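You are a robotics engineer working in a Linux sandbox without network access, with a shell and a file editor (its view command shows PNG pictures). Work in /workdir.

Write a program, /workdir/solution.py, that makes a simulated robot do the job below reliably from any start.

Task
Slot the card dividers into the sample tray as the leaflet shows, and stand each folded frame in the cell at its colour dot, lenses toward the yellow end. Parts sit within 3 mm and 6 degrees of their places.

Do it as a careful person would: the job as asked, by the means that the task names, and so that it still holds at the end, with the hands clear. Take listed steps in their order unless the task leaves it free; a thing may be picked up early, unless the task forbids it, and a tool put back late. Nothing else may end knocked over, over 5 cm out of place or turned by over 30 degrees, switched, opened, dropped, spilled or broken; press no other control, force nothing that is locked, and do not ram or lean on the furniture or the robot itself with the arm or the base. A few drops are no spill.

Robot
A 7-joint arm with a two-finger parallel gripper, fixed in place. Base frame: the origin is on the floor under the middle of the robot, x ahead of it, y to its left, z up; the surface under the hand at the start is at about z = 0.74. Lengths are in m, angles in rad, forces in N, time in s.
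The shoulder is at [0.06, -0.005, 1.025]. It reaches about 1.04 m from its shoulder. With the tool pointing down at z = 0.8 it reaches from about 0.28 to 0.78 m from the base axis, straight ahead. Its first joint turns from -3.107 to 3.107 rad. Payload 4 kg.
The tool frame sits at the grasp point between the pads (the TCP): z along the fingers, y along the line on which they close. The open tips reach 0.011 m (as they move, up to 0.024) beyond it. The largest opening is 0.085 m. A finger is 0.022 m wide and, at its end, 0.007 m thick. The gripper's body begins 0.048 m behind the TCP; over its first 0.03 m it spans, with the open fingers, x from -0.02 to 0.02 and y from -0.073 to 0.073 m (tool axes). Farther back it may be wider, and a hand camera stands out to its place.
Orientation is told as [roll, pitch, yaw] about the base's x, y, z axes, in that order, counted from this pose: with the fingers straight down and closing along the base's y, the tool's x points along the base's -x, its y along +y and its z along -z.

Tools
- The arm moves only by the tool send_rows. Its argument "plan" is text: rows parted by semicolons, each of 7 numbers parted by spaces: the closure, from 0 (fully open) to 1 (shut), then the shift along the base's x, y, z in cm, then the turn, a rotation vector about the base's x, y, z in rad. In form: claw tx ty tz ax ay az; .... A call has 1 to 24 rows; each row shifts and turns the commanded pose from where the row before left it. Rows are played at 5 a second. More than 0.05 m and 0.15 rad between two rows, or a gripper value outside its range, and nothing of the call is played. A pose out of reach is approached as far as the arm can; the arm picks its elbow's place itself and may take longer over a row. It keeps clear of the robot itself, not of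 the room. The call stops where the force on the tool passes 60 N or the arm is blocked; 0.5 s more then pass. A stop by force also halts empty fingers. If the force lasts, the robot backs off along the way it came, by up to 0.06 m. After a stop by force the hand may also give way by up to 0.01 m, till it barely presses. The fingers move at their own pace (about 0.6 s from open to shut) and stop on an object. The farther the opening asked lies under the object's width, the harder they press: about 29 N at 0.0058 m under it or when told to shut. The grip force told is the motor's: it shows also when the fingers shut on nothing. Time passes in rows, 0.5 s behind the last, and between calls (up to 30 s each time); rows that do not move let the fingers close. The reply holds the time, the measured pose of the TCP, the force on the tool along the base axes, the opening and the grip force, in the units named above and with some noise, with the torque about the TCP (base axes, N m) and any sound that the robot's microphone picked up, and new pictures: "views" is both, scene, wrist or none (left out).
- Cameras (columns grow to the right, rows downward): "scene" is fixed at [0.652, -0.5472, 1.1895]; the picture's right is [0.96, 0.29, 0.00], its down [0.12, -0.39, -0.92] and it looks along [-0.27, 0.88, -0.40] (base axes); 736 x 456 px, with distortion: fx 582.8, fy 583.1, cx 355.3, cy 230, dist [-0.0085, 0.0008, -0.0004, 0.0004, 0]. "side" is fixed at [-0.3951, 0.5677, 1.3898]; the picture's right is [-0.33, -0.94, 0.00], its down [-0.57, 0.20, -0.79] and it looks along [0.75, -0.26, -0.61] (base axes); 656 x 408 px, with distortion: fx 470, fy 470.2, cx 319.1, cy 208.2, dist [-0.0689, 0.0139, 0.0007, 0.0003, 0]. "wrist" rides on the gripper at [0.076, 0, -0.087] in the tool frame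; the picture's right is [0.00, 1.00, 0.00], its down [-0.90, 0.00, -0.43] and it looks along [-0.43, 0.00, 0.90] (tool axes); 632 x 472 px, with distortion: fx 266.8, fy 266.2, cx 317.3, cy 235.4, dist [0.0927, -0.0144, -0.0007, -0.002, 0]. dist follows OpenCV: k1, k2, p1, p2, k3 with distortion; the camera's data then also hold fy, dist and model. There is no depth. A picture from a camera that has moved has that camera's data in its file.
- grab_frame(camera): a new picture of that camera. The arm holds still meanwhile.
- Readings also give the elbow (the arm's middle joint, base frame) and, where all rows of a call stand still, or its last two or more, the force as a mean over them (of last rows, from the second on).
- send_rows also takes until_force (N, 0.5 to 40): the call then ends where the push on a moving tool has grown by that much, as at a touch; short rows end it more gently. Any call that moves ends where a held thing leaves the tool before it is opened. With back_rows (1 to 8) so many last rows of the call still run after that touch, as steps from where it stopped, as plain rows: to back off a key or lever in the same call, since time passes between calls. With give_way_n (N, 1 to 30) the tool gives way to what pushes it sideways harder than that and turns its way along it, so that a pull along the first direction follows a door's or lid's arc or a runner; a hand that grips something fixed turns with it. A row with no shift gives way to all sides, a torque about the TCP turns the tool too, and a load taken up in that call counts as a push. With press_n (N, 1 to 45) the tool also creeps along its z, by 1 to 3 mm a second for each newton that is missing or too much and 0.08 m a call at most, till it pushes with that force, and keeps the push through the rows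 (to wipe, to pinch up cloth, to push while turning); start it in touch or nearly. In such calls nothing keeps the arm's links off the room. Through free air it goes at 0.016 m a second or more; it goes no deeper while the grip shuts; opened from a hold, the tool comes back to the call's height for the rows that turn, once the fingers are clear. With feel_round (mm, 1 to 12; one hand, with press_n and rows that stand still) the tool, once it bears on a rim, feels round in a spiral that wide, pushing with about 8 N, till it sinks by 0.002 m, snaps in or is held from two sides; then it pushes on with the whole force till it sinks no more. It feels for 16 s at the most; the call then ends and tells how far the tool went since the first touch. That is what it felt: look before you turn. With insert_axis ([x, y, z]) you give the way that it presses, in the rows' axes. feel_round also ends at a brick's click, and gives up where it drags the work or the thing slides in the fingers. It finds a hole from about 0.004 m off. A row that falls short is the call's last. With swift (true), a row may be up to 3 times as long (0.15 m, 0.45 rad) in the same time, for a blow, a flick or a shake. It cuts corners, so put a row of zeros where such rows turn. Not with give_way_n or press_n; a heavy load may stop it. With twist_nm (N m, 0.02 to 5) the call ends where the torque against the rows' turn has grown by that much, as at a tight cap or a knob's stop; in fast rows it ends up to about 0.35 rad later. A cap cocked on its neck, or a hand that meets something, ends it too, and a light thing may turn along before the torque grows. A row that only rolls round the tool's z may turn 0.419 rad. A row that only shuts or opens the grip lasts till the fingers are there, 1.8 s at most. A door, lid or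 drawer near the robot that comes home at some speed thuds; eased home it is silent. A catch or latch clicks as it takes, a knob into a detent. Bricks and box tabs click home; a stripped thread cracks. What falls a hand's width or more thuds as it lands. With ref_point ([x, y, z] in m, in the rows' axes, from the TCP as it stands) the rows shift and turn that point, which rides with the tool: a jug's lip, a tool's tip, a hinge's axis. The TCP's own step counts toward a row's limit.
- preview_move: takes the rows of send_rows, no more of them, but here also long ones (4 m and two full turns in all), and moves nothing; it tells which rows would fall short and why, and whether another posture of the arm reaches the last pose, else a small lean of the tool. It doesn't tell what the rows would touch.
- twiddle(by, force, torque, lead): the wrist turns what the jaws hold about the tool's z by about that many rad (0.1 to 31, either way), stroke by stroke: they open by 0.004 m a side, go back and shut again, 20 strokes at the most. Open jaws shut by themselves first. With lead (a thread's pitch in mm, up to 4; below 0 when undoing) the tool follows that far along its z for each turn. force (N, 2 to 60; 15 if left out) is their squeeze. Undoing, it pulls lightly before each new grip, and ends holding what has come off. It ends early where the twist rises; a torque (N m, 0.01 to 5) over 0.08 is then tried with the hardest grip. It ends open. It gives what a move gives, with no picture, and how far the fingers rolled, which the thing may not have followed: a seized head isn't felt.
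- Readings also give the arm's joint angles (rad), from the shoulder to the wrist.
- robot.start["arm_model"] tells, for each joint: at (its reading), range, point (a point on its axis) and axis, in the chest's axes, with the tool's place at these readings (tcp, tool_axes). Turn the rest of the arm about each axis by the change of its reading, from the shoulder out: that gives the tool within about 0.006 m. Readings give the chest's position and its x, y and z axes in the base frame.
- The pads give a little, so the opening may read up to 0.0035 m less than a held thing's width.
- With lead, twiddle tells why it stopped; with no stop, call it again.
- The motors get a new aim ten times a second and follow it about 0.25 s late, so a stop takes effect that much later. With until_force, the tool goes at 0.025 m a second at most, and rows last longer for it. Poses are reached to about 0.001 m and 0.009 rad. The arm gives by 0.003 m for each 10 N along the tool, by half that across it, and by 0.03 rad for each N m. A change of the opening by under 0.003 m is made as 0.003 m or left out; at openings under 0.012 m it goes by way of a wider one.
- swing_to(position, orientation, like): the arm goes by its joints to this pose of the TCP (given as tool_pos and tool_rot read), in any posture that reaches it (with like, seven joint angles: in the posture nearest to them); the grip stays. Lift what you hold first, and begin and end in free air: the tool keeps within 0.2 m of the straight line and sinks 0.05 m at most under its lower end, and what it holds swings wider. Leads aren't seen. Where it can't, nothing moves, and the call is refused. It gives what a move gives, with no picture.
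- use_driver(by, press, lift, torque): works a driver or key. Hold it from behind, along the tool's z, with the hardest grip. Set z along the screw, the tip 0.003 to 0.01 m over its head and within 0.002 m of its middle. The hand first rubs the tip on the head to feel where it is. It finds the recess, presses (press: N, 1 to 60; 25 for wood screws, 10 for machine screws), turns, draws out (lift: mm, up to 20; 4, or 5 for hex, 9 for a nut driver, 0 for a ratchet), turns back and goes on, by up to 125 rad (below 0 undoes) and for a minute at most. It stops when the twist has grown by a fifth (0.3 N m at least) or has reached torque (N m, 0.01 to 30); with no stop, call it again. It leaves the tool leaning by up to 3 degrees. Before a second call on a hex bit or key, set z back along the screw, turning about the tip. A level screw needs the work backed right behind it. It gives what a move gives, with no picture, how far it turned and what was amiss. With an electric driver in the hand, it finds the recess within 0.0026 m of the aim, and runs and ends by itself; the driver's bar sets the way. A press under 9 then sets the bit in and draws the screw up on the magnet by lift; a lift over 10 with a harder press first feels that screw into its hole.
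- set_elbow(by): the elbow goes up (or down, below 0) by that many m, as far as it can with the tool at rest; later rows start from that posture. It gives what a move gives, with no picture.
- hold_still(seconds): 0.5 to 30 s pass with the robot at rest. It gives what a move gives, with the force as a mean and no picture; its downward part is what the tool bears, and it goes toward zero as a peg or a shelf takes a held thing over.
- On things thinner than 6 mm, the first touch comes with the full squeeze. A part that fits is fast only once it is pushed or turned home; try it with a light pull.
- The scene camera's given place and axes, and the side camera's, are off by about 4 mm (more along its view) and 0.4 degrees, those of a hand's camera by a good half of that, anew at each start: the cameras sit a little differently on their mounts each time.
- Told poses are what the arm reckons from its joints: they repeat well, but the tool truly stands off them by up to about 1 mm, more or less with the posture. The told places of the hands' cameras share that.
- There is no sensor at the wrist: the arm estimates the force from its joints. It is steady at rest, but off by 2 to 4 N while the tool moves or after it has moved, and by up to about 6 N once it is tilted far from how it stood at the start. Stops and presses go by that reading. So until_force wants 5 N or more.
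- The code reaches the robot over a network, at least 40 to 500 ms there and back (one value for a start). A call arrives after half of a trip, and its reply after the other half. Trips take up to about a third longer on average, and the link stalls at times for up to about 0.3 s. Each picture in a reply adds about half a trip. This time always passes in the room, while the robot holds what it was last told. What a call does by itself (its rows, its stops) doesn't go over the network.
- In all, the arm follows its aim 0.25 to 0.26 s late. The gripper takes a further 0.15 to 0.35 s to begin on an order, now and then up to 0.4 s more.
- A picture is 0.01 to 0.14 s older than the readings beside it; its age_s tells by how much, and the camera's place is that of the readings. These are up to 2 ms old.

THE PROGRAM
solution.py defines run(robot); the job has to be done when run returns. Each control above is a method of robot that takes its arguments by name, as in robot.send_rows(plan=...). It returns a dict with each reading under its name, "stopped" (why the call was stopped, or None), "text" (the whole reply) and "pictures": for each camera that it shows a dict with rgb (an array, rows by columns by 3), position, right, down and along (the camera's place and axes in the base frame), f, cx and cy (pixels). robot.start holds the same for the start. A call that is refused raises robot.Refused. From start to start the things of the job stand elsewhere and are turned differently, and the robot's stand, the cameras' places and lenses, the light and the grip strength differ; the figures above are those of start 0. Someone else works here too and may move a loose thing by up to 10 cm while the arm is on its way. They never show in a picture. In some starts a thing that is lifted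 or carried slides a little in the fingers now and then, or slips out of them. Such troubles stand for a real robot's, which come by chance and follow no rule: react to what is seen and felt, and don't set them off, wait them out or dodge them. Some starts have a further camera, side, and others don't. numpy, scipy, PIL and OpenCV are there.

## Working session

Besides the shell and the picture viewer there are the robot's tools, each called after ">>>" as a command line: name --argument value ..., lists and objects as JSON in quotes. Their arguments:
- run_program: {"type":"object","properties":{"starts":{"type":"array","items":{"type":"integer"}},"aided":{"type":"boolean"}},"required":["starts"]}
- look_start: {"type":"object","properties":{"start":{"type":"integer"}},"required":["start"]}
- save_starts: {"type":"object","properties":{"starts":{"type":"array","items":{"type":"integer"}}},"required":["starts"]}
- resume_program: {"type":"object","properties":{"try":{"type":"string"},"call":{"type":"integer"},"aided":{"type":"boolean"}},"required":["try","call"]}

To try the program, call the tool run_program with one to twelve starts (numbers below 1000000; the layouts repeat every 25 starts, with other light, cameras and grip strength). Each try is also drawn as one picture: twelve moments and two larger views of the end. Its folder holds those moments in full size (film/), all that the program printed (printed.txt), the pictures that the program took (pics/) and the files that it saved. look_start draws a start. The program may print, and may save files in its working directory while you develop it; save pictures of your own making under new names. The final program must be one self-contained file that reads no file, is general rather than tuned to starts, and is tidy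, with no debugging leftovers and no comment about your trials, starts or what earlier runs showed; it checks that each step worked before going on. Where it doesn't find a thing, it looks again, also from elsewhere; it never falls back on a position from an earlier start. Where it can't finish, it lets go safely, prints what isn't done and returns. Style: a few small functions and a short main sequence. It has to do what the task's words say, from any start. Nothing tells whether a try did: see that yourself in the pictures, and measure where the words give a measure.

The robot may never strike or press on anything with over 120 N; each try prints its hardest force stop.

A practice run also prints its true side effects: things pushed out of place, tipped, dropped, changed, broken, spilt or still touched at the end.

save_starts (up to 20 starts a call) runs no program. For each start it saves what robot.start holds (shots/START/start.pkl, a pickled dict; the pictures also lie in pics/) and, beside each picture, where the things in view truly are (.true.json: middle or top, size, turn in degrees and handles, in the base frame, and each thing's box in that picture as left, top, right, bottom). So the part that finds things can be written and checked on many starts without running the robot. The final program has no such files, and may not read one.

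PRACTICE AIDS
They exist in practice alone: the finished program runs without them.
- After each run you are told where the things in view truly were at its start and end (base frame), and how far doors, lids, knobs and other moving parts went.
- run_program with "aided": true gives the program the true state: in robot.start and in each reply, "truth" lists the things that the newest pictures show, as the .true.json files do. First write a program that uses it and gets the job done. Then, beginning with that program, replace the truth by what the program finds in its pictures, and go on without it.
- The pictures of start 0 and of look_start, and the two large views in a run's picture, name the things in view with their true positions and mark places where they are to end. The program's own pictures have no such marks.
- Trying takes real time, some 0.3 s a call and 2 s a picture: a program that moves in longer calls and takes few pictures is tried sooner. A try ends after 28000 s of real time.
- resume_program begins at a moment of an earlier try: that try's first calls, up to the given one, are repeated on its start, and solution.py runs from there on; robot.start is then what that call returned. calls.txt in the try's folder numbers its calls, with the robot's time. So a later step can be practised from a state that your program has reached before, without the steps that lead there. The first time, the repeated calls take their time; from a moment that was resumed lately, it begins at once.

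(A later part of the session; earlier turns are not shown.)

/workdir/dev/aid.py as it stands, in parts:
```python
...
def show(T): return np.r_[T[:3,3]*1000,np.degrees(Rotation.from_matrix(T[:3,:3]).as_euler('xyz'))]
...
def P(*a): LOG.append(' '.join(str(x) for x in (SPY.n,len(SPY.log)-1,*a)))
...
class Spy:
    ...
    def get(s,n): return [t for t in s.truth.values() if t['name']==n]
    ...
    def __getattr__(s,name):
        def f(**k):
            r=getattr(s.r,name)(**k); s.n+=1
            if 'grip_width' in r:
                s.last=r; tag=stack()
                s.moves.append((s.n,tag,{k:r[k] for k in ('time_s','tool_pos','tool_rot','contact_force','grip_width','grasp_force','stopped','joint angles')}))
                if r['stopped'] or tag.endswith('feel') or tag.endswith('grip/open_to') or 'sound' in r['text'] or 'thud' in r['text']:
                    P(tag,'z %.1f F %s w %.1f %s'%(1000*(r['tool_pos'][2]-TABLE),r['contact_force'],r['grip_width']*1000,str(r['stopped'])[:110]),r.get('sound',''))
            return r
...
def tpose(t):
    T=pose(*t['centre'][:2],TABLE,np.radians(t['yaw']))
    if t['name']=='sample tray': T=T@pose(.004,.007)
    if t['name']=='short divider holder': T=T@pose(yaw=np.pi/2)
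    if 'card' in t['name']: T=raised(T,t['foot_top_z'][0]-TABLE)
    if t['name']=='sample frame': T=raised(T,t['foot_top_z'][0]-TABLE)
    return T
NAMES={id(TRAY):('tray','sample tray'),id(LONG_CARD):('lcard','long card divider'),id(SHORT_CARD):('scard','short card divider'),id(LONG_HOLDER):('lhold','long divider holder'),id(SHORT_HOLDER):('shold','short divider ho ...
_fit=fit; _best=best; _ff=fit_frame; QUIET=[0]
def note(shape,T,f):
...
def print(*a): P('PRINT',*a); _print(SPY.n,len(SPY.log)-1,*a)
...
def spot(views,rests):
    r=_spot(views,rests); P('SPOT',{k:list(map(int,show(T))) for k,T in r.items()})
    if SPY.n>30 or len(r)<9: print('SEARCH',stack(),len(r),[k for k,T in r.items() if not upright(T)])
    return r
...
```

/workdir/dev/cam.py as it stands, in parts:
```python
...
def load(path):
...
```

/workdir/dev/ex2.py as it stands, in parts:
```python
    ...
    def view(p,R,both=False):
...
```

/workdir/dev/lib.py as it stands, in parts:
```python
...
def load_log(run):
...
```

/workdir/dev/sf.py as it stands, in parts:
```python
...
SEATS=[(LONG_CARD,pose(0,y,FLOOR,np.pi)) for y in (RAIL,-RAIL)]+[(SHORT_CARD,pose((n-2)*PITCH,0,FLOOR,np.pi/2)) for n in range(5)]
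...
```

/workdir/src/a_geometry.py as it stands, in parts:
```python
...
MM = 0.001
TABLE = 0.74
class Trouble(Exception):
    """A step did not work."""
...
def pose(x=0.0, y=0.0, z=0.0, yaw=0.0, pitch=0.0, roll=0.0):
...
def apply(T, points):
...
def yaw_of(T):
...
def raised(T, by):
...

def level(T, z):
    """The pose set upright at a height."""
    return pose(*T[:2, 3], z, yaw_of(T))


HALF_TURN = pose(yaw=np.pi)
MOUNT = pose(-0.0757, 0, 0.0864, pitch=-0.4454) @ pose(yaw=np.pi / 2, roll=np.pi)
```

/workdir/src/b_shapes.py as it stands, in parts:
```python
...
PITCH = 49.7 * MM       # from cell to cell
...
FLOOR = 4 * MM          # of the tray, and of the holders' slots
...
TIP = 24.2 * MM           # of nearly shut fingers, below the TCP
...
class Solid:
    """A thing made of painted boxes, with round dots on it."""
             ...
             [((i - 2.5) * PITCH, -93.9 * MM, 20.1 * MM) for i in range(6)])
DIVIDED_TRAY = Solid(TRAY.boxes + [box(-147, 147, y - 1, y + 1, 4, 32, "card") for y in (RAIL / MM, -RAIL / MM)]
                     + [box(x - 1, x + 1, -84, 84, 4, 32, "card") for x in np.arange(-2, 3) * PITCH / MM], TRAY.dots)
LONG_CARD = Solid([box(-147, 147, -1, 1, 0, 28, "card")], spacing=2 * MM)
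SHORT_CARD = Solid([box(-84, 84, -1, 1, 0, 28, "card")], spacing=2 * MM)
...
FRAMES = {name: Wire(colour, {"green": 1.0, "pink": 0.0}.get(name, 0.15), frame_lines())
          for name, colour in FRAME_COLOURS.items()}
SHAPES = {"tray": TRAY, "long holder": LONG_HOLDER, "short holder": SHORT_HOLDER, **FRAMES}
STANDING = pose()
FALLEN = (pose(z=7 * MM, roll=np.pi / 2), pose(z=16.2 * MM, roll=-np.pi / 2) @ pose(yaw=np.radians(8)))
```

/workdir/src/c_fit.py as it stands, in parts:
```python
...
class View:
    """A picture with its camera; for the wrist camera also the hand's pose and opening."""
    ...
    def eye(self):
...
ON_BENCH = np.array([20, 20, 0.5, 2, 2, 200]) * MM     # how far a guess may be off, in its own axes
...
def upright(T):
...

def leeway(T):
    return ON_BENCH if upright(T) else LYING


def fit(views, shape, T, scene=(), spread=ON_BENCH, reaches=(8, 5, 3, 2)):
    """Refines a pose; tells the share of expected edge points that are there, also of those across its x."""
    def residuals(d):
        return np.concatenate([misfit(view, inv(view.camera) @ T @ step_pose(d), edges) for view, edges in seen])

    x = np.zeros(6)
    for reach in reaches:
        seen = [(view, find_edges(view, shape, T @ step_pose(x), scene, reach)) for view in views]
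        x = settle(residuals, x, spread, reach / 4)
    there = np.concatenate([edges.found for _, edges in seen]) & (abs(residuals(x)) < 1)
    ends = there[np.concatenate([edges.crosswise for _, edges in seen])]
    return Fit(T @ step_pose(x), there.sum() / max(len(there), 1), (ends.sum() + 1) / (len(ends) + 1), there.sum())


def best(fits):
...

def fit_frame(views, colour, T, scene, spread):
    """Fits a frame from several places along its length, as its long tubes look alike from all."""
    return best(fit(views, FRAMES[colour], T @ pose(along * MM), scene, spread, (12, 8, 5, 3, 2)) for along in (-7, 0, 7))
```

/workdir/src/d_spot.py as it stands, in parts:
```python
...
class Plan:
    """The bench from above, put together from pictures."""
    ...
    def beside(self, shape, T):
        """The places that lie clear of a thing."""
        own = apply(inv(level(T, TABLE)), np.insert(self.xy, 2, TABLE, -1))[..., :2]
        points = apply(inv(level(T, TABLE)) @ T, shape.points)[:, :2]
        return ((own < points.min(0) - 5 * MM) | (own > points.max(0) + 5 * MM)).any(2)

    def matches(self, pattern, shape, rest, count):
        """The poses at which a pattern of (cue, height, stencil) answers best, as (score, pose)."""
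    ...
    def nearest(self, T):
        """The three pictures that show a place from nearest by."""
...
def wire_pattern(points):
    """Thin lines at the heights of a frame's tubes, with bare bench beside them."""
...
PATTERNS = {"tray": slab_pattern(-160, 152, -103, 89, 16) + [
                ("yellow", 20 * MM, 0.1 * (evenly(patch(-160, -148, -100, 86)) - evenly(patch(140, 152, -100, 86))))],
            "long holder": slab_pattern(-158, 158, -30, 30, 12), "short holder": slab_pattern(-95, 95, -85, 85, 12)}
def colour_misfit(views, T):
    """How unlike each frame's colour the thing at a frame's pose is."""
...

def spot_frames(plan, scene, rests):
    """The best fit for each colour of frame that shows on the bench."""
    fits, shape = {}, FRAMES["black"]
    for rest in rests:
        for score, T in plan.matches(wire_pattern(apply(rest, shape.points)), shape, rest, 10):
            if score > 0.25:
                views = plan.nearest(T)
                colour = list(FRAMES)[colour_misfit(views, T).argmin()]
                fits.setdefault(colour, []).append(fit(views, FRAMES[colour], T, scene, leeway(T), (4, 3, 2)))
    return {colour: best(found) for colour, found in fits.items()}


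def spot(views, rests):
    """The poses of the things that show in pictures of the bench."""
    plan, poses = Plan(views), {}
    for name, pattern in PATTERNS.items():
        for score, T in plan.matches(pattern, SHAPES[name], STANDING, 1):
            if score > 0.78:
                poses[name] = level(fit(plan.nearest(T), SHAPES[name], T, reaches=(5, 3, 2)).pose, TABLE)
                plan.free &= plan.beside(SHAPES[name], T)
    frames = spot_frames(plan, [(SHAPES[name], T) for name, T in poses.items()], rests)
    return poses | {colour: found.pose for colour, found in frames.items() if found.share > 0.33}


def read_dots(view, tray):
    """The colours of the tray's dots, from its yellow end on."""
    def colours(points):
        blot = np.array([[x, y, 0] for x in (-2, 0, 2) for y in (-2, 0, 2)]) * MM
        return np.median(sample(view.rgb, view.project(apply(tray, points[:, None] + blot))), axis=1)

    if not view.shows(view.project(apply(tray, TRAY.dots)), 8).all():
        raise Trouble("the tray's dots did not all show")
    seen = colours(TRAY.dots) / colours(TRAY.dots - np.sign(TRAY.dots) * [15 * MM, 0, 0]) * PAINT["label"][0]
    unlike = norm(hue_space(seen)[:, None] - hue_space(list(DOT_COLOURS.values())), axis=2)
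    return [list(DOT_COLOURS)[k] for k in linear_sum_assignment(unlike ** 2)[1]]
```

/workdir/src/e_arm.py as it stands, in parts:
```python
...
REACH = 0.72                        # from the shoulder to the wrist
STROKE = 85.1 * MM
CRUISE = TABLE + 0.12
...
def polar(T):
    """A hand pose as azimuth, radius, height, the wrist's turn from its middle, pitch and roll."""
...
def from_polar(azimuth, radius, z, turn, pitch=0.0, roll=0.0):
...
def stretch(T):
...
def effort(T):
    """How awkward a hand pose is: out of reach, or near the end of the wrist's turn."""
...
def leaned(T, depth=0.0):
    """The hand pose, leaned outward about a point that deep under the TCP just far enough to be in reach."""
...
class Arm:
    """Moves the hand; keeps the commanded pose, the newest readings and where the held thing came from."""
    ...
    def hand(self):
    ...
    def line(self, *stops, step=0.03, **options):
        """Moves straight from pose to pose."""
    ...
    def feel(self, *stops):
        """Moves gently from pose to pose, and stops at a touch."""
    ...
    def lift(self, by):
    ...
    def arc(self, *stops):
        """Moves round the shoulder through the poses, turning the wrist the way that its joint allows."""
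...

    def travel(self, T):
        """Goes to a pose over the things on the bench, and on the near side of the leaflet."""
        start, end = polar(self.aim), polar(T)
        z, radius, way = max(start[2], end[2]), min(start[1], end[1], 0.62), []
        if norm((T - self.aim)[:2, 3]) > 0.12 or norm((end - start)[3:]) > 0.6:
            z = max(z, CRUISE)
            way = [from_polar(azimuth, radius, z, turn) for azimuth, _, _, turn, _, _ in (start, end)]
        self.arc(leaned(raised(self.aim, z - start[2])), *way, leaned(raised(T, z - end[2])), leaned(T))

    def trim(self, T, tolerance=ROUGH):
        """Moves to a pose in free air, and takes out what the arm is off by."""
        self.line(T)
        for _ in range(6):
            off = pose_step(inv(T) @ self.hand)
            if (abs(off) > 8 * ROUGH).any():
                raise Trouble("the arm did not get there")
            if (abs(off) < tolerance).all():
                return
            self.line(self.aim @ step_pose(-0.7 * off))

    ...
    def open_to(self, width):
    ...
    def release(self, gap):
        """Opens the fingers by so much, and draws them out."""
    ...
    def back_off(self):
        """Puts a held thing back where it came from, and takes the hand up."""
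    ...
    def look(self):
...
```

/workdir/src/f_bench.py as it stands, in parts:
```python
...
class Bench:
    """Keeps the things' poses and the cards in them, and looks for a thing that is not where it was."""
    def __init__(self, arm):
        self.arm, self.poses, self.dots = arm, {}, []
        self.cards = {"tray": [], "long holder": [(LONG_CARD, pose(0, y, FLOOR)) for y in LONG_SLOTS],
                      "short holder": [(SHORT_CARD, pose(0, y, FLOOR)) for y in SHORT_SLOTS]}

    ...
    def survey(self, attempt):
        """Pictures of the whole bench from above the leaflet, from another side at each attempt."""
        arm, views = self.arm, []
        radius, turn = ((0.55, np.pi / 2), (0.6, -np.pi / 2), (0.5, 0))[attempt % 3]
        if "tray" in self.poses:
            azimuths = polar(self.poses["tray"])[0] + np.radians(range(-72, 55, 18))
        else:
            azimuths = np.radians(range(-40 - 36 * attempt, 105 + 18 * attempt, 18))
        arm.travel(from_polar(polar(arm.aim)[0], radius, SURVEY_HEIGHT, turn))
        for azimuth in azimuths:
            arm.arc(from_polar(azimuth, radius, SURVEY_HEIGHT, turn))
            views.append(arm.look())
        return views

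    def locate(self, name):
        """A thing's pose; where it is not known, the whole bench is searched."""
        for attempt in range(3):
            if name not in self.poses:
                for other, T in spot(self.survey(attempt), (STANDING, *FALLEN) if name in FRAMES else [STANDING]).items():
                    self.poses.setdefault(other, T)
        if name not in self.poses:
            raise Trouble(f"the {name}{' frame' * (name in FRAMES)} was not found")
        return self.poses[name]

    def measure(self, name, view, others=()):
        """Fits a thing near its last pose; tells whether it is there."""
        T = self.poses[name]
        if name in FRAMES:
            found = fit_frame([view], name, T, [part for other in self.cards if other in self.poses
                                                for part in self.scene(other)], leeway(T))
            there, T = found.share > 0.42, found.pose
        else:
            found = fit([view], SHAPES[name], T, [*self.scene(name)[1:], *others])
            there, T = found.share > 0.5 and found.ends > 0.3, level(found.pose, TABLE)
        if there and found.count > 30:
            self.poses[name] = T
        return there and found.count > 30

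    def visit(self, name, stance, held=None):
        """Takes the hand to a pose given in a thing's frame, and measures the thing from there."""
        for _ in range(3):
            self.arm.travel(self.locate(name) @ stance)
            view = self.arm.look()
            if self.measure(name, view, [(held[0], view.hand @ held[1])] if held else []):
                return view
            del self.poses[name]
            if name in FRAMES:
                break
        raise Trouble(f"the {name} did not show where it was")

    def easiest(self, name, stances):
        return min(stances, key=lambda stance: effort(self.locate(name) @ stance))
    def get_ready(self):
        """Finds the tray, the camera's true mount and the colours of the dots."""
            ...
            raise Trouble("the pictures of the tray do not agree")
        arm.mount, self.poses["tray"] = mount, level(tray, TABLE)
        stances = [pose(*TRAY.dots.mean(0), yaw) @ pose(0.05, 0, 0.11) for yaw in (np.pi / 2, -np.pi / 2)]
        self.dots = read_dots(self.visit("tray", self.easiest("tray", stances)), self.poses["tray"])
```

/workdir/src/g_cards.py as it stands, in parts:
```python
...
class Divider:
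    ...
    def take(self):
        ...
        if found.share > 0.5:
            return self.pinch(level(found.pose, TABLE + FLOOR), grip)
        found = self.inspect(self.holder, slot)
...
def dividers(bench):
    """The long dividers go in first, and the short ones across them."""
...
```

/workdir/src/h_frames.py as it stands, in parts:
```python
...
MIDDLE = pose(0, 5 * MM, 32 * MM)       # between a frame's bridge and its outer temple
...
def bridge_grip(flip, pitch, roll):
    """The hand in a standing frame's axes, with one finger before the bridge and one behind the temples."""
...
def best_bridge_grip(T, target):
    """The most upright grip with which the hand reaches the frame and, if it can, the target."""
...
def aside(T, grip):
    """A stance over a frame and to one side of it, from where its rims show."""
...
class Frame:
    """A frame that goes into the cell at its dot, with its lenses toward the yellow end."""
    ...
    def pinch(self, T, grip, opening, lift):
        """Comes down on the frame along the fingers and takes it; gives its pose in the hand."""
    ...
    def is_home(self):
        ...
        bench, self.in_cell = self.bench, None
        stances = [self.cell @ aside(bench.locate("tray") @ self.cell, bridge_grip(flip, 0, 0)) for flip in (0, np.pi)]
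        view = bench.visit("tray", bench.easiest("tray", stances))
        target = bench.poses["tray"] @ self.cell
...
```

```bash
cd /workdir/dev; cat > t_mount.py <<'E'
from ev import *
from sf import SEATS
for r in sorted(glob.glob('/workdir/runs/'+sys.argv[1]+'*')):
    L=load_log(r); print(r[14:],'mount',show(inv(MOUNT)@L['mount']),L['log'][0]['pic']['f'],L['log'][0]['pic']['dist'])
    if len(sys.argv)<3: continue
    for n,e in enumerate(L['log']):
        for nm,T0,T,share,ends,count in e.get('fits',[])[:1]:
            tn={'tray':'sample tray','lhold':'long divider holder','shold':'short divider holder'}.get(nm,'sample frame' if nm in FRAMES else '')
            c=[t for t in e['truth'] if t['name']==tn]
            if not c or 'visit' not in e['tag']: continue
            t=min(c,key=lambda t:norm((tpose(t)-T)[:3,3])); v=View(e['pic'],L['mount'],e['width']); d=(tpose(t)-T)[:3,3]*1000
            print(n,nm,e['tag'][-14:],'turn %4.0f pitch %3.0f r %.2f h %.2f'%(*np.degrees(polar(v.hand)[3:5]),polar(v.hand)[1],v.eye[2]-TABLE),'base',d,'hand',d@v.hand[:3,:3])
E
python3 t_mount.py 012; python3 t_mount.py 012_start16 1 | head -60
```

```text
012_start15 mount [-0.45  0.72  2.41 -0.07 -0.02 -0.  ] 266.8 [ 0.09 -0.01 -0.   -0.    0.  ]
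012_start16 mount [-1.55  0.87  5.28 -0.02  0.05  0.04] 266.8 [ 0.09 -0.01 -0.   -0.    0.  ]
012_start19 mount [ 2.49  1.93  1.54  0.17 -0.12 -0.12] 266.8 [ 0.09 -0.01 -0.   -0.    0.  ]
012_start21 mount [ 0.05  3.28  1.91 -0.11  0.04  0.02] 266.8 [ 0.09 -0.01 -0.   -0.    0.  ]
012_start16 mount [-1.55  0.87  5.28 -0.02  0.05  0.04] 266.8 [ 0.09 -0.01 -0.   -0.    0.  ]
12 tray et_ready/visit turn  -12 pitch  -0 r 0.41 h 0.21 base [ 1.13 -0.42 -0.44] hand [-0.66  1.01 -0.44]
13 lhold take/visit turn  -79 pitch  -0 r 0.40 h 0.19 base [ 0.39  1.25 -0.5 ] hand [ 0.61 -1.16 -0.5 ]
15 tray insert/visit turn  -95 pitch   0 r 0.56 h 0.18 base [ 1.1   1.09 -1.07] hand [ 0.22 -1.53 -1.07]
17 tray /inspect/visit turn   -8 pitch   0 r 0.62 h 0.19 base [ 0.37  1.47 -1.09] hand [-1.17 -0.97 -1.09]
18 lhold take/visit turn  -78 pitch   0 r 0.36 h 0.19 base [ 0.74  0.97 -0.25] hand [ 0.15 -1.21 -0.25]
20 tray insert/visit turn  -96 pitch   0 r 0.52 h 0.18 base [ 0.87  0.74 -0.7 ] hand [ 0.09 -1.15 -0.69]
22 tray /inspect/visit turn  -11 pitch  -0 r 0.47 h 0.19 base [ 0.83  0.36 -0.68] hand [-0.88  0.2  -0.68]
23 shold take/visit turn  -11 pitch  -0 r 0.63 h 0.19 base [-0.6  -0.56 -0.27] hand [ 0.72 -0.4  -0.27]
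25 tray insert/visit turn  -20 pitch   0 r 0.55 h 0.18 base [ 0.46  0.44 -1.62] hand [-0.62 -0.09 -1.63]
27 tray /inspect/visit turn   71 pitch   0 r 0.57 h 0.19 base [ 0.12  1.02 -1.  ] hand [-0.75  0.7  -1.  ]
28 shold take/visit turn   -7 pitch   0 r 0.62 h 0.19 base [ 0.3  -0.08 -0.46] hand [-0.01  0.31 -0.46]
30 tray insert/visit turn  -15 pitch   0 r 0.53 h 0.18 base [ 0.87  0.8  -1.6 ] hand [-1.17 -0.13 -1.6 ]
32 tray /inspect/visit turn   76 pitch   0 r 0.56 h 0.19 base [ 0.99  1.39 -0.85] hand [-0.53  1.62 -0.85]
33 shold take/visit turn   -4 pitch   0 r 0.62 h 0.19 base [-0.36  0.24 -0.97] hand [-0.12 -0.42 -0.97]
35 tray insert/visit turn   -9 pitch   0 r 0.52 h 0.18 base [ 1.43  0.89 -0.67] hand [-1.67  0.14 -0.68]
37 tray /inspect/visit turn   81 pitch   0 r 0.55 h 0.19 base [ 1.32  1.76 -0.74] hand [-0.62  2.11 -0.74]
38 shold take/visit turn   -0 pitch   0 r 0.62 h 0.19 base [-0.09  0.36 -0.79] hand [-0.31 -0.2  -0.79]
40 tray insert/visit turn   -4 pitch   0 r 0.52 h 0.18 base [ 1.83  0.77 -0.54] hand [-1.93  0.47 -0.55]
42 tray /inspect/visit turn   86 pitch  -0 r 0.54 h 0.19 base [ 2.06  1.88 -0.74] hand [-0.28  2.77 -0.73]
43 shold take/visit turn    3 pitch   0 r 0.62 h 0.19 base [ 0.38  0.6  -0.65] hand [-0.69  0.19 -0.65]
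45 tray insert/visit turn    2 pitch   0 r 0.51 h 0.18 base [ 2.3   0.78 -0.28] hand [-2.31  0.74 -0.28]
47 tray /inspect/visit turn  -88 pitch   0 r 0.54 h 0.19 base [ 1.58  1.63 -0.67] hand [ 0.37 -2.24 -0.66]
48 black take/visit turn   17 pitch   0 r 0.61 h 0.19 base [ 1.21 -0.26 -2.51] hand [-0.85  0.91 -2.5 ]
50 tray carry/visit turn  -23 pitch   0 r 0.58 h 0.18 base [ 0.23  0.62 -1.47] hand [-0.53 -0.34 -1.48]
51 tray /is_home/visit turn  -17 pitch  -0 r 0.53 h 0.19 base [ 0.75  0.83 -1.11] hand [-1.1  -0.22 -1.11]
52 red take/visit turn   30 pitch  -0 r 0.41 h 0.19 base [ 0.97 -0.26 -2.81] hand [-0.39  0.92 -2.81]
54 tray carry/visit turn  -19 pitch   1 r 0.56 h 0.18 base [ 0.23  0.94 -1.42] hand [-0.7  -0.6  -1.46]
55 tray /is_home/visit turn  -12 pitch  -0 r 0.52 h 0.19 base [ 1.38 -0.11 -0.95] hand [-1.05  0.9  -0.95]
56 brown take/visit turn   -2 pitch  -0 r 0.66 h 0.19 base [ 0.59  0.56 -2.5 ] hand [-0.57 -0.59 -2.5 ]
58 tray carry/visit turn  -14 pitch   1 r 0.55 h 0.18 base [ 0.6   0.26 -1.  ] hand [-0.62  0.13 -1.01]
59 tray /is_home/visit turn   -6 pitch  -0 r 0.51 h 0.19 base [ 2.22 -0.1  -0.57] hand [-1.72  1.4  -0.57]
60 blue take/visit turn  -78 pitch   0 r 0.54 h 0.19 base [-0.43 -0.11 -0.45] hand [-0.03  0.45 -0.45]
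62 tray carry/visit turn   -8 pitch   1 r 0.54 h 0.18 base [ 1.28  0.1  -0.77] hand [-1.11  0.66 -0.77]
63 tray /is_home/visit turn   -1 pitch   0 r 0.51 h 0.19 base [ 2.44 -0.26 -0.67] hand [-1.81  1.65 -0.69]
64 pink take/visit turn    4 pitch   0 r 0.65 h 0.19 base [ 0.44  0.79 -2.24] hand [-0.74 -0.53 -2.24]
66 tray carry/visit turn   -3 pitch   1 r 0.54 h 0.18 base [ 1.9  -0.   -0.58] hand [-1.56  1.09 -0.57]
67 tray /is_home/visit turn    5 pitch   0 r 0.51 h 0.19 base [ 2.93  0.92 -0.46] hand [-2.9   1.   -0.46]
68 green take/visit turn -113 pitch   0 r 0.46 h 0.19 base [ 0.05  1.06 -0.24] hand [ 1.04  0.21 -0.24]
70 tray carry/visit turn    1 pitch   0 r 0.54 h 0.18 base [ 2.45  0.83 -0.87] hand [-2.5   0.69 -0.86]
71 tray /is_home/visit turn   -2 pitch   0 r 0.51 h 0.19 base [ 2.78  1.82 -0.16] hand [-3.32  0.18 -0.17]
72 tray /is_home/visit turn  -17 pitch   0 r 0.53 h 0.19 base [3.2  1.8  1.04] hand [-3.64  0.49  1.03]
73 tray /is_home/visit turn  -17 pitch   0 r 0.53 h 0.19 base [3.41 1.32 1.34] hand [-3.53  0.97  1.33]
74 tray /is_home/visit turn  -12 pitch   0 r 0.52 h 0.19 base [ 3.38  2.77 -0.7 ] hand [-4.36 -0.22 -0.71]
84 tray /is_home/visit turn  -12 pitch   0 r 0.52 h 0.19 base [ 1.34  1.08 -0.95] hand [-1.72 -0.07 -0.95]
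85 tray /is_home/visit turn   -6 pitch   0 r 0.51 h 0.19 base [ 1.68  1.04 -0.43] hand [-1.97  0.16 -0.43]
86 tray /is_home/visit turn   -1 pitch   0 r 0.51 h 0.19 base [ 2.22  0.98 -0.36] hand [-2.37  0.53 -0.36]
87 tray /is_home/visit turn    5 pitch   0 r 0.51 h 0.19 base [ 2.38  0.92 -0.3 ] hand [-2.46  0.67 -0.3 ]
88 tray /is_home/visit turn   -2 pitch   0 r 0.51 h 0.19 base [ 2.19  0.83 -0.32] hand [-2.26  0.64 -0.32]
```

```bash
cd /workdir; python3 - <<'E'
s=open('src/b_shapes.py').read()
a=s.index('DIVIDED_TRAY'); b=s.index('LONG_CARD = Solid(')
s=s[:a]+s[b:]; open('src/b_shapes.py','w').write(s)

s=open('src/c_fit.py').read()
a=s.index('def fit_frame')
s=s[:a]+'''def fit_frame(views, colour, T, scene, spread):
    """Fits a frame from several places round a pose, as its tubes look much alike."""
    guesses = [T @ pose(x * MM) @ pose(*inv(T)[:3, :3] @ np.cross([0, 0, 1], T[:3, 0]) * y * MM)
               for x, y in ((0, 0), (-7, 0), (7, 0), (0, -5), (0, 5))]
    return best(fit(views, FRAMES[colour], guess, scene, spread, (12, 8, 5, 3, 2)) for guess in guesses)
'''
s=s.replace("reaches=(8, 5, 3, 2)):","reaches=(12, 8, 5, 3, 2)):").replace("guess, scene, spread, (12, 8, 5, 3, 2))","guess, scene, spread)")
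open('src/c_fit.py','w').write(s)

s=open('src/d_spot.py').read()
s=s.replace("{colour: found.pose for colour, found in frames.items() if found.share > 0.33}","{colour: level(found.pose, TABLE) if upright(found.pose) else found.pose\n                    for colour, found in frames.items() if found.share > 0.33}")
open('src/d_spot.py','w').write(s)

s=open('src/f_bench.py').read()
s=s.replace("self.arm, self.poses, self.dots = arm, {}, []","self.arm, self.poses, self.views, self.dots = arm, {}, [], []")
s=s.replace('''        arm, views = self.arm, []
        radius, turn =''','''        arm, self.views = self.arm, []
        radius, turn =''').replace('''            views.append(arm.look())
        return views
''','''            self.views.append(arm.look())
''')
s=s.replace('''                for other, T in spot(self.survey(attempt), (STANDING, *FALLEN) if name in FRAMES else [STANDING]).items():
                    self.poses.setdefault(other, T)
''','''                self.survey(attempt)
                self.poses = spot(self.views, (STANDING, *FALLEN) if name in FRAMES else ()) | self.poses
''')
s=s.replace("there, T = found.share > 0.42, found.pose","there, T = found.share > 0.42, level(found.pose, T[2, 3]) if upright(T) else found.pose")
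s=s.replace('''        arm.mount, self.poses["tray"] = mount, level(tray, TABLE)
''','''        for view in self.views:
            view.camera = view.hand @ mount
        arm.mount, self.poses = mount, spot(self.views, [STANDING]) | {"tray": level(tray, TABLE)}
''')
open('src/f_bench.py','w').write(s)

s=open('src/h_frames.py').read()
s=s.replace('''        stances = [self.cell @ aside(bench.locate("tray") @ self.cell, bridge_grip(flip, 0, 0)) for flip in (0, np.pi)]
''','''        stances = [self.cell @ MIDDLE @ pose(yaw=yaw) @ pose(0.035, 0, 0.075) for yaw in (np.pi / 2, -np.pi / 2)]
''')
open('src/h_frames.py','w').write(s)
s=open('dev/aid.py').read()
s=s.replace("if SPY.n>30 or len(r)<9:","if SPY.n>32 or len(r)<(9 if rests else 3):")
open('dev/aid.py','w').write(s)
E
cat > dev/x_drop.py <<'E'

def _run(robot):
    arm = Arm(robot); bench = Bench(arm)
    bench.cards = {"tray": [(d.card, d.seat) for d in dividers(bench)], "long holder": [], "short holder": []}
    arm.claw = 1 - arm.width / STROKE
    bench.get_ready()
    for i, (c, roll, h) in enumerate(zip(FRAMES, (0, 12, -14, -25, 0, -35), (0.06, 0.06, 0.06, 0.05, 0.09, 0.04))):
        f = Frame(bench, c, i); T = bench.poses[c]
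        bench.visit(c, aside(T, best_bridge_grip(T, T))); T = bench.poses[c]
        held = f.pinch(T, best_bridge_grip(T, T), 33 * MM, h)
        arm.line(leaned(arm.aim @ held @ MIDDLE @ pose(roll=np.radians(roll)) @ inv(MIDDLE) @ inv(held)))
        arm.open_to(40 * MM); arm.lift(0.04); arm.look()
        t = min([t for t in SPY.now if t['name'] == 'sample frame'], key=lambda t: norm(np.subtract(t['centre'], T[:3, 3])))
        print(c, roll, h, show(T), {k: v for k, v in t.items() if k not in ('box', 'name')})
    bench.survey(0)
    print({k: show(T) for k, T in spot(bench.views, (STANDING, *FALLEN)).items()})
E
python3 dev/build.py src/z_main.py dev/aid.py dev/x_drop.py; grep "HOME short divider 5 True" runs/012_start1[56]/log.txt
```

```text
runs/012_start15/log.txt:217 53 HOME short divider 5 True
runs/012_start16/log.txt:178 47 HOME short divider 5 True
```

>>> resume_program --try "012_start15" --call 217 --aided true

```text
start 15: the program crashed; ended at 521 s after 111 calls; force stops 0; side effects: none; picture: runs/013_start15/film.png
truly, at the start (base frame, m): sample tray middle [0.459, 0.345, 0.75], turned -46.0 degrees; long card divider middle [0.269, 0.252, 0.758], turned -49.0 degrees; long card divider middle [0.298, 0.277, 0.758], turned -49.0 degrees; short card divider middle [0.223, 0.667, 0.758], turned 26.0 degrees; short card divider middle [0.239, 0.635, 0.758], turned 26.0 degrees; short card divider middle [0.255, 0.602, 0.758], turned 26.0 degrees; short card divider middle [0.27, 0.57, 0.758], turned 26.0 degrees; short card divider middle [0.286, 0.537, 0.758], turned 26.0 degrees; sample frame middle [0.621, 0.241, 0.761], turned 40.0 degrees; sample frame middle [0.517, 0.117, 0.761], turned -147.0 degrees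; sample frame middle [0.808, 0.116, 0.761], turned 90.0 degrees; sample frame middle [0.667, 0.003, 0.761], turned -73.0 degrees; sample frame middle [0.688, 0.357, 0.761], turned 104.0 degrees; sample frame middle [0.576, 0.064, 0.761], turned -142.0 degrees; steel test ball middle [0.146, 0.425, 0.752], turned -77.0 degrees; odds tin middle [0.146, 0.425, 0.749], turned -77.0 degrees
truly, at the end (base frame, m): sample tray middle [0.459, 0.344, 0.75], turned -46.0 degrees; long card divider middle [0.52, 0.398, 0.758], turned 134.0 degrees; long card divider middle [0.414, 0.294, 0.758], turned 134.0 degrees; short card divider middle [0.536, 0.275, 0.758], turned 44.0 degrees; short card divider middle [0.502, 0.311, 0.758], turned 44.0 degrees; short card divider middle [0.467, 0.346, 0.758], turned 44.0 degrees; short card divider middle [0.432, 0.381, 0.758], turned 44.0 degrees; short card divider middle [0.398, 0.417, 0.758], turned 44.0 degrees; sample frame middle [0.638, 0.218, 0.747], turned 42.0 degrees; sample frame middle [0.521, 0.115, 0.761], turned -136.0 degrees; sample frame middle [0.829, 0.11, 0.747], turned 100.0 degrees; sample frame middle [0.64, 0.007, 0.747], turned -47.0 degrees; sample frame middle [0.705, 0.361, 0.747], turned 95.0 degrees; sample frame middle [0.563, 0.087, 0.747], turned -143.0 degrees; left temple middle [0.563, 0.092, 0.762], turned to 8.0 degrees (shut 8.0, open 90.0); left temple middle [0.534, 0.106, 0.766], turned to 8.1 degrees (shut 8.0, open 90.0)
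truly, parts that move: right temple turns from 0 (shut) to 90 (open) degrees: 0 at the start, 0 to 0 on the way, -0 at the end; left temple turns from 8 (shut) to 90 (open) degrees: 8 at the start, 8 to 8 on the way, 8 at the end; left temple turns from 8 (shut) to 90 (open) degrees: 8 at the start, 8 to 8 on the way, 8 at the end; left temple turns from 8 (shut) to 90 (open) degrees: 8 at the start, 8 to 8 on the way, 8 at the end; left temple turns from 8 (shut) to 90 (open) degrees: 8 at the start, 8 to 8 on the way, 8 at the end; left temple turns from 8 (shut) to 90 (open) degrees: 8.1 at the start, 8.1 to 8.1 on the way, 8.1 at the end
.06 [621.7  241.16 740.     0.     0.    40.02] {'centre': [0.638, 0.218, 0.747], 'size': [0.137, 0.013, 0.043], 'yaw': 42.0, 'tilt': 90, 'foot_top_z': [0.74, 0.753]}
55 16 red 12 0.06 [ 517.89  117.41  740.      0.      0.   -147.21] {'centre': [0.525, 0.111, 0.761], 'size': [0.137, 0.013, 0.043], 'yaw': -143.0, 'tilt': 0, 'foot_top_z': [0.74, 0.783]}
69 18 brown -14 0.06 [810.1  116.27 740.     0.     0.    90.62] {'centre': [0.829, 0.11, 0.747], 'size': [0.137, 0.013, 0.043], 'yaw': 100.0, 'tilt': 90, 'foot_top_z': [0.74, 0.753]}
84 20 blue -25 0.05 [668.45   3.35 740.     0.     0.   -72.83] {'centre': [0.64, 0.007, 0.747], 'size': [0.137, 0.013, 0.043], 'yaw': -47.0, 'tilt': 90, 'foot_top_z': [0.74, 0.753]}
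98 22 pink 0 0.09 [689.08 357.21 740.     0.     0.   104.34] {'centre': [0.705, 0.361, 0.747], 'size': [0.137, 0.013, 0.043], 'yaw': 95.0, 'tilt': 90, 'foot_top_z': [0.74, 0.753]}
110 24 green -35 0.04 [ 577.15   63.97  740.      0.      0.   -142.41] {'centre': [0.563, 0.087, 0.747], 'size': [0.137, 0.013, 0.043], 'yaw': -143.0, 'tilt': 90, 'foot_top_z': [0.74, 0.753]}
111 24 TROUBLE survey/travel the arm did not get there
TILTED sample frame [0.638, 0.218, 0.747] 42.0 90 [0.74, 0.753]
TILTED sample frame [0.829, 0.11, 0.747] 100.0 90 [0.74, 0.753]
TILTED sample frame [0.64, 0.007, 0.747] -47.0 90 [0.74, 0.753]
TILTED sample frame [0.705, 0.361, 0.747] 95.0 90 [0.74, 0.753]
TILTED sample frame [0.563, 0.087, 0.747] -143.0 90 [0.74, 0.753]
again [] dots True pics 25 calls 111 time 520.7
Traceback (most recent call last):
  File "solution.py", line 1163, in run
    try: _run(SPY)
         ~~~~^^^^^
  File "solution.py", line 1184, in _run
    bench.survey(0)
    ~~~~~~~~~~~~^^^
  File "solution.py", line 734, in survey
    arm.travel(from_polar(polar(arm.aim)[0], radius, SURVEY_HEIGHT, turn))
    ~~~~~~~~~~^^^^^^^^^^^^^^^^^^^^^^^^^^^^^^^^^^^^^^^^^^^^^^^^^^^^^^^^^^^^
  File "solution.py", line 656, in travel
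    self.arc(leaned(raised(self.aim, z - start[2])), *way, leaned(raised(T, z - end[2])), leaned(T))
    ~~~~~~~~^^^^^^^^^^^^^^^^^^^^^^^^^^^^^^^^^^^^^^^^^^^^^^^^^^^^^^^^^^^^^^^^^^^^^^^^^^^^^^^^^^^^^^^^
  File "solution.py", line 647, in arc
    raise Trouble("the arm did not get there")
<run_path>.Trouble: the arm did not get there
```

```bash
cd /workdir/dev; python3 - <<'E'
from lib import *
L=pickle.load(open('/workdir/runs/013_start15/log.pkl','rb'))
for n,tag,m in L['moves'][-4:]:
    T=pose(*m['tool_pos'],*m['tool_rot'][::-1]); print(n,tag,m['time_s'],polar(T),m['joint angles'],m['stopped'])
E
tail -3 ../runs/013_start15/calls.txt; python3 - <<'E'
s=open('/workdir/dev/aid.py').read()
s=s.replace("                if r['stopped'] or tag","                if 'short' in r['text']: P(tag,'SHORT',r['text'][:330].replace('\\n',' '),r['joint angles'])\n                if r['stopped'] or tag")
open('/workdir/dev/aid.py','w').write(s)
E
```

```text
107  515.8 [ 0.1   0.53  0.82  0.56 -0.   -0.61] [-0.016, 1.061, 0.284, 1.038, -0.616, 1.593, 1.04] None
108 open_to 517.0 [ 0.1   0.53  0.82  0.56 -0.   -0.61] [-0.016, 1.061, 0.284, 1.04, -0.614, 1.592, 1.04] None
109 lift 518.0 [ 0.1   0.53  0.86  0.56 -0.   -0.6 ] [-0.017, 1.007, 0.281, 1.016, -0.6, 1.656, 1.002] None
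111 survey/travel 520.7 [ 0.1   0.53  1.07  0.56 -0.   -0.61] [-0.26, 0.93, -0.506, 0.553, -0.131, 2.053, 0.492] None
326 518.0 s send_rows
327 518.2 s grab_frame
328 520.7 s send_rows
```

```bash
cd /workdir; python3 - <<'E'
s=open('src/e_arm.py').read()
a=s.index('    def travel'); b=s.index('    def trim')
s=s[:a]+'''    def travel(self, T):
        """Goes to a pose over the things on the bench, and on the near side of the leaflet."""
        start, end = polar(self.aim), polar(T)
        z, radius, way = max(start[2], end[2]), min(start[1], end[1], 0.62), []
        if norm((T - self.aim)[:3, 3]) > 0.13 or norm((end - start)[3:]) > 0.6:
            way = [from_polar(azimuth, radius, max(z, CRUISE), turn) for azimuth, _, _, turn, _, _ in (start, end)]
            z = CRUISE
        up, down = (leaned(raised(P, max(0, z - P[2, 3]))) for P in (self.aim, T))
        self.arc(up, *way, down, leaned(T))

'''+s[b:]
open('src/e_arm.py','w').write(s)

s=open('src/a_geometry.py').read()
a=s.index('def level'); b=s.index('HALF_TURN')
s=s[:a]+'''def slid(T, to):
    """A pose shifted and turned over the bench to meet another; it keeps its height and its tilt."""
    return pose(*to[:2, 3], T[2, 3], yaw_of(to @ inv(T))) @ pose(*-T[:3, 3]) @ T


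def upright(T):
    return T[2, 2] > 0.65


'''+s[b:]
open('src/a_geometry.py','w').write(s)

s=open('src/c_fit.py').read()
a=s.index('LYING ='); b=s.index('def leeway')
s=s[:a]+'LYING = np.array([20, 1, 20, 10, 200, 10]) * MM\n\n\n'+s[b:]
open('src/c_fit.py','w').write(s)

s=open('src/b_shapes.py').read()
s=s.replace("pose(z=7 * MM, roll=np.pi / 2)","pose(z=7.5 * MM, roll=np.pi / 2)")
open('src/b_shapes.py','w').write(s)

s=open('src/d_spot.py').read()
s=s.replace("apply(inv(level(T, TABLE)), np.insert","apply(inv(slid(STANDING, T)), np.insert").replace("apply(inv(level(T, TABLE)) @ T, shape","apply(inv(slid(STANDING, T)) @ T, shape")
a=s.index('def spot_frames'); b=s.index('def read_dots')
s=s[:a]+'''def spot_frames(plan, scene, rests):
    """The pose that fits best for each colour of frame that shows on the bench."""
    poses, shares, shape = {}, dict.fromkeys(FRAMES, 0.33), FRAMES["black"]
    for rest in rests:
        for score, T in plan.matches(wire_pattern(apply(rest, shape.points)), shape, rest, 10):
            if score > 0.25:
                views = plan.nearest(T)
                colour = list(FRAMES)[colour_misfit(views, T).argmin()]
                found = fit(views, FRAMES[colour], T, scene, leeway(T), (4, 3, 2))
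                if found.share > shares[colour]:
                    poses[colour], shares[colour] = slid(T, found.pose), found.share
    return poses


def spot(views, rests):
    """The poses of the tray, the holders and the frames in pictures of the bench."""
    plan, poses = Plan(views), {}
    for name, pattern in PATTERNS.items():
        for score, T in plan.matches(pattern, SHAPES[name], STANDING, 1):
            if score > 0.78:
                poses[name] = slid(T, fit(plan.nearest(T), SHAPES[name], T, reaches=(5, 3, 2)).pose)
                plan.free &= plan.beside(SHAPES[name], T)
    return poses | spot_frames(plan, [(SHAPES[name], T) for name, T in poses.items()], rests)


'''+s[b:]
open('src/d_spot.py','w').write(s)

s=open('src/f_bench.py').read()
a=s.index('    def locate'); b=s.index('    def easiest')
s=s[:a]+'''    def locate(self, name):
        """A thing's pose; where it is not known, the whole bench is searched."""
        for attempt in range(3):
            if name not in self.poses and self.searches[name] < 6:
                self.searches[name] += 1
                self.survey(attempt)
                self.poses = spot(self.views, (STANDING, *FALLEN) if name in FRAMES else ()) | self.poses
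        if name not in self.poses:
            raise Trouble(f"the {name}{' frame' * (name in FRAMES)} was not found")
        return self.poses[name]

    def measure(self, name, view, others=()):
        """Fits a thing near its last pose; tells whether it is there."""
        T = self.poses[name]
        if name in FRAMES:
            scene = [part for other in self.cards if other in self.poses for part in self.scene(other)]
            found = fit_frame([view], name, T, scene, leeway(T))
        else:
            found = fit([view], SHAPES[name], T, [*self.scene(name)[1:], *others])
        there = found.share > 0.42 and found.count > 30 and (name in FRAMES or found.ends > 0.3)
        if there:
            self.poses[name] = slid(T, found.pose)
        return there

    def visit(self, name, stance, held=None):
        """Takes the hand to a pose given in a thing's frame, and measures the thing from there."""
        for _ in range(1 if name in FRAMES else 3):
            self.arm.travel(self.locate(name) @ stance)
            view = self.arm.look()
            if self.measure(name, view, [(held[0], view.hand @ held[1])] if held else []):
                return view
            del self.poses[name]
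        raise Trouble(f"the {name}{' frame' * (name in FRAMES)} did not show where it was")

'''+s[b:]
s=s.replace("self.arm, self.poses, self.views, self.dots = arm, {}, [], []","self.arm, self.poses, self.views, self.dots = arm, {}, [], []\n        self.searches = dict.fromkeys(SHAPES, 0)")
s=s.replace('{"tray": level(tray, TABLE)}','{"tray": slid(self.poses["tray"], tray)}')
open('src/f_bench.py','w').write(s)
s=open('src/g_cards.py').read()
s=s.replace("level(found.pose, TABLE + FLOOR)","slid(T, found.pose)")
open('src/g_cards.py','w').write(s)
E
cat > src/h_frames.py <<'E'


# ---------------------------------------------------------------- the frames

LOOSE = np.array([5, 3, 3, 150, 100, 100]) * MM
FINE = np.array([0.7, 0.7, 1.2, 12, 12, 12]) * MM
MIDDLE = pose(0, 5 * MM, 32 * MM)       # between a frame's bridge and its outer temple
STAGE = 13 * MM                         # the top of the empty short holder

# The hand in a frame's axes, the opening to come with, and how the frame rests when it is set down.
Grip = namedtuple("Grip", "pose opening rest")


def bridge_grip(T, target):
    """For a standing frame: one finger before the bridge and one behind the temples, as upright as reach allows."""
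    def hand(flip, pitch, roll):
        return MIDDLE @ pose(yaw=flip) @ pose(pitch=pitch, roll=roll) @ pose(z=TIP - 9 * MM)

    options = [(flip, pitch, roll) for flip in (0, np.pi) for pitch in np.radians(range(-28, 29, 2))
               for roll in np.radians(range(-24, 25, 3))]
    return Grip(hand(*min(options, key=lambda o: effort(T @ hand(*o)) + 2.5 * o[1] ** 2 + 5 * o[2] ** 2
                          + min(1.5, effort(target @ hand(*o[:2], 0))))), 33 * MM, STANDING)


def fallen_grip(T):
    """For a fallen frame: across a lens, leaning so that it can be set upright; out of reach, by both temples."""
    face_down = T[2, 1] > 0
    corner = (-6 * MM, 21 * MM, np.pi / 2) if face_down else (4 * MM, 23 * MM, -np.pi / 2)
    hands = [pose(x * MM, *corner) @ pose(pitch=np.radians(71)) @ pose(11 * MM, 0, 20 * MM) for x in (-34.6, 34.6)]
    hand = min(hands[:1 + face_down], key=lambda hand: stretch(T @ hand))
    if stretch(T @ hand @ pose(z=0.03)) < REACH or not face_down:
        return Grip(hand, 63 * MM, STANDING)
    hands = [MIDDLE @ pose(roll=-np.pi / 2) @ pose(z=TIP - 3 * MM, yaw=flip) for flip in (0, np.pi)]
    return Grip(inv(T) @ leaned(min((T @ hand for hand in hands), key=effort), TIP - 8 * MM), 16 * MM, FALLEN[0])


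class Frame:
    """A frame that goes into the cell at its dot, with its lenses toward the yellow end."""

    def __init__(self, bench, colour, index):
        self.bench, self.arm, self.colour, self.name = bench, bench.arm, colour, f"{colour} frame"
        self.cell = pose((index - 2.5) * PITCH - 7.3 * MM, 0, FLOOR, -np.pi / 2)
        self.off = None

    def pinch(self, T, grip, lift):
        """Comes down on the frame along the fingers and takes it; gives its pose in the hand."""
        arm, hand = self.arm, leaned(T @ grip.pose, TIP)
        over = leaned(hand @ pose(z=0.03), TIP)
        arm.open_to(grip.opening)
        arm.travel(over)
        arm.trim(over, FINE)
        if not arm.feel(hand @ inv(over) @ arm.aim):
            raise Trouble("the fingers met something on their way down")
        arm.grip(grip.opening - 15 * MM, grip.opening - 2 * MM)
        held = inv(arm.hand) @ T
        self.bench.poses.pop(self.colour, None)
        arm.lift(lift)
        return held

    def in_hand(self, view, held, scene):
        """Measures how the frame sits in the fingers, which may have set it square to them."""
        askew = np.arcsin(np.clip(np.prod(held[1, 1:3]) / abs(held[1, 1:3]).max(), -1, 1))
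        askew *= np.sign(abs(held[1, 1]) - abs(held[1, 2]))
        shares = (0, 0.5, 1) if abs(askew) > 0.05 and abs(held[1, 0]) < 0.5 else (0,)
        guesses = [view.hand @ held @ MIDDLE @ pose(roll=askew * share) @ inv(MIDDLE) for share in shares]
        found = best(fit_frame([view], self.colour, guess, scene, LOOSE) for guess in guesses)
        return inv(view.hand) @ found.pose if found.share > 0.4 else held

    def take(self, target):
        """Takes the frame from where it stands or lies; gives its pose in the hand, and the grip."""
        T = self.bench.locate(self.colour)
        grip = bridge_grip(T, target) if upright(T) else fallen_grip(T)
        sides = [raised(T @ grip.pose @ pose(0.03, y), 0.06) for y in (0.055, -0.055)]
        self.bench.visit(self.colour, inv(T) @ min(sides, key=stretch))
        held = self.pinch(self.bench.poses[self.colour], grip, 0.06)
        return self.in_hand(self.arm.look(), held, ()), grip

    def set_down(self, T, held, height):
        """Lowers the held frame from a height until it rests, and lets go."""
        self.arm.trim(raised(T @ inv(held), height), FINE)
        self.arm.feel(raised(self.arm.aim, -height - 3 * MM))
        self.arm.release(6 * MM)

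    def carry(self, name, place, held):
        """Carries the held frame to a place in the tray or on the holder."""
        bench = self.bench
        view = bench.visit(name, raised(place @ inv(held), 0.045))
        self.set_down(bench.poses[name] @ place, self.in_hand(view, held, bench.scene(name)), 0.033)
        bench.poses[self.colour] = bench.poses[name] @ place

    def stage(self, held, rest):
        """Sets the held frame on the empty short holder, from where it can be taken afresh."""
        if self.bench.cards["short holder"]:
            raise Trouble("there is no free place to set it down")
        holder = self.bench.locate("short holder")
        hands = {yaw: holder @ pose(z=STAGE, yaw=yaw) @ rest @ inv(held) for yaw in np.radians(range(0, 360, 3))}
        yaw = min(hands, key=lambda yaw: effort(raised(hands[yaw], 0.045)) + abs(polar(hands[yaw])[3]))
        self.carry("short holder", pose(z=STAGE, yaw=yaw) @ rest, held)

    def move(self):
        target = self.bench.locate("tray") @ self.cell
        if self.off is not None:
            grip = bridge_grip(target, target)._replace(opening=31 * MM)
            return self.set_down(target, self.pinch(target @ self.off, grip, 5 * MM), 5 * MM)
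        for _ in range(4):
            held, grip = self.take(target)
            if upright(held) and stretch(raised(target @ inv(held), 0.033)) < REACH + 5 * MM:
                return self.carry("tray", self.cell, held)
            self.stage(held, grip.rest)
        return None

    def is_home(self):
        """Looks into the cell; keeps how far off the frame is, if it stands there."""
        bench, self.off = self.bench, None
        stances = [self.cell @ MIDDLE @ pose(yaw=yaw) @ pose(0.035, 0, 0.075) for yaw in (np.pi / 2, -np.pi / 2)]
        view = bench.visit("tray", bench.easiest("tray", stances))
        target = bench.poses["tray"] @ self.cell
        found = fit_frame([view], self.colour, target, bench.scene("tray"), ON_BENCH)
        if found.share < 0.45:
            return False
        self.off = inv(target) @ slid(target, found.pose)
        return norm(self.off[:2, 3]) < 1.8 * MM and abs(yaw_of(self.off)) < np.radians(3)
E
cat > src/z_main.py <<'E'


# ---------------------------------------------------------------- the job

def attempt(arm, step):
    """Runs a step; gives its result, or else backs off and gives what went wrong."""
    try:
        return step(), None
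    except (Trouble, arm.robot.Refused) as trouble:
        with suppress(Trouble, arm.robot.Refused):
            arm.back_off()
        return None, str(trouble)


def place(arm, parts):
    """Moves the parts in turn until each is seen at its place; gives the reasons for those that never are."""
    undone = dict.fromkeys(parts)
    for _ in range(6):
        for part in list(undone):
            undone[part] = attempt(arm, part.move)[1] or "it does not sit at its place"
            if attempt(arm, part.is_home)[0]:
                del undone[part]
    return undone


def run(robot):
    arm = Arm(robot)
    bench = Bench(arm)
    if all(attempt(arm, bench.get_ready)[1] for _ in range(3)):
        print("Not done: nothing is placed, as the tray was not made out.")
        return
    undone = {}
    for divider in dividers(bench):
        undone |= place(arm, [divider])
    frames = [Frame(bench, colour, index) for index, colour in enumerate(bench.dots)]
    undone |= place(arm, frames)
    undone |= place(arm, [frame for frame in frames if frame not in undone and not attempt(arm, frame.is_home)[0]])
    attempt(arm, lambda: arm.lift(0.1))
    for part, reason in undone.items():
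        print(f"Not done: {part.name}: {reason}.")
E
sed -i 's/level(tray,TABLE)/slid(pose(z=TABLE),tray)/' dev/*.py
python3 - <<'E'
s=open('/workdir/dev/aid.py').read()
s=s.replace("    if t['name']=='sample frame': T=raised(T,t['foot_top_z'][0]-TABLE)\n","""    if t['name']=='sample frame':
        T=raised(T,t['foot_top_z'][0]-TABLE)
        if t['tilt']>80 and t['foot_top_z'][1]-t['foot_top_z'][0]<.016: T=T@pose(0,.0213)@FALLEN[0]
""")
open('/workdir/dev/aid.py','w').write(s)
E
cat > dev/x_right.py <<'E'

def _run(robot):
    arm = Arm(robot); bench = Bench(arm)
    bench.cards = {"tray": [(d.card, d.seat) for d in dividers(bench)], "long holder": [], "short holder": []}
    arm.claw = 1 - arm.width / STROKE
    arm.travel(from_polar(0.3, 0.55, 0.95, 0))
    bench.get_ready()
    for c in FRAMES: bench.poses.pop(c, None)
    bench.locate("green")
    for c in ("green", "brown"):
        f = Frame(bench, c, list(FRAMES).index(c))
        print(c, attempt(arm, f.move), attempt(arm, f.is_home))
E
python3 dev/build.py src/z_main.py dev/aid.py dev/x_right.py; python3 -c "
from solution import *
for flip in (0,np.pi):
  for r in (.3,-.3):
    for G in (MIDDLE@pose(yaw=flip)@pose(roll=r), MIDDLE@pose(roll=-np.pi/2)@pose(yaw=flip)@pose(roll=r)):
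        held=inv(G); askew = np.arcsin(np.clip(np.prod(held[1, 1:3]) / abs(held[1, 1:3]).max(), -1, 1)); askew *= np.sign(abs(held[1, 1]) - abs(held[1, 2]))
        print((held@pose(roll=askew))[1,:3])
"
```

```text
Traceback (most recent call last):
  File "<string>", line 7, in <module>
    print((held@pose(roll=askew))[1,:3])
    ~~~~~^^^^^^^^^^^^^^^^^^^^^^^^^^^^^^^
  File "/workdir/solution.py", line 1134, in print
    def print(*a): P('PRINT',*a); _print(SPY.n,len(SPY.log)-1,*a)
                   ~^^^^^^^^^^^^
  File "/workdir/solution.py", line 1080, in P
    def P(*a): LOG.append(' '.join(str(x) for x in (SPY.n,len(SPY.log)-1,*a)))
                                                    ^^^^^
AttributeError: 'NoneType' object has no attribute 'n'
```

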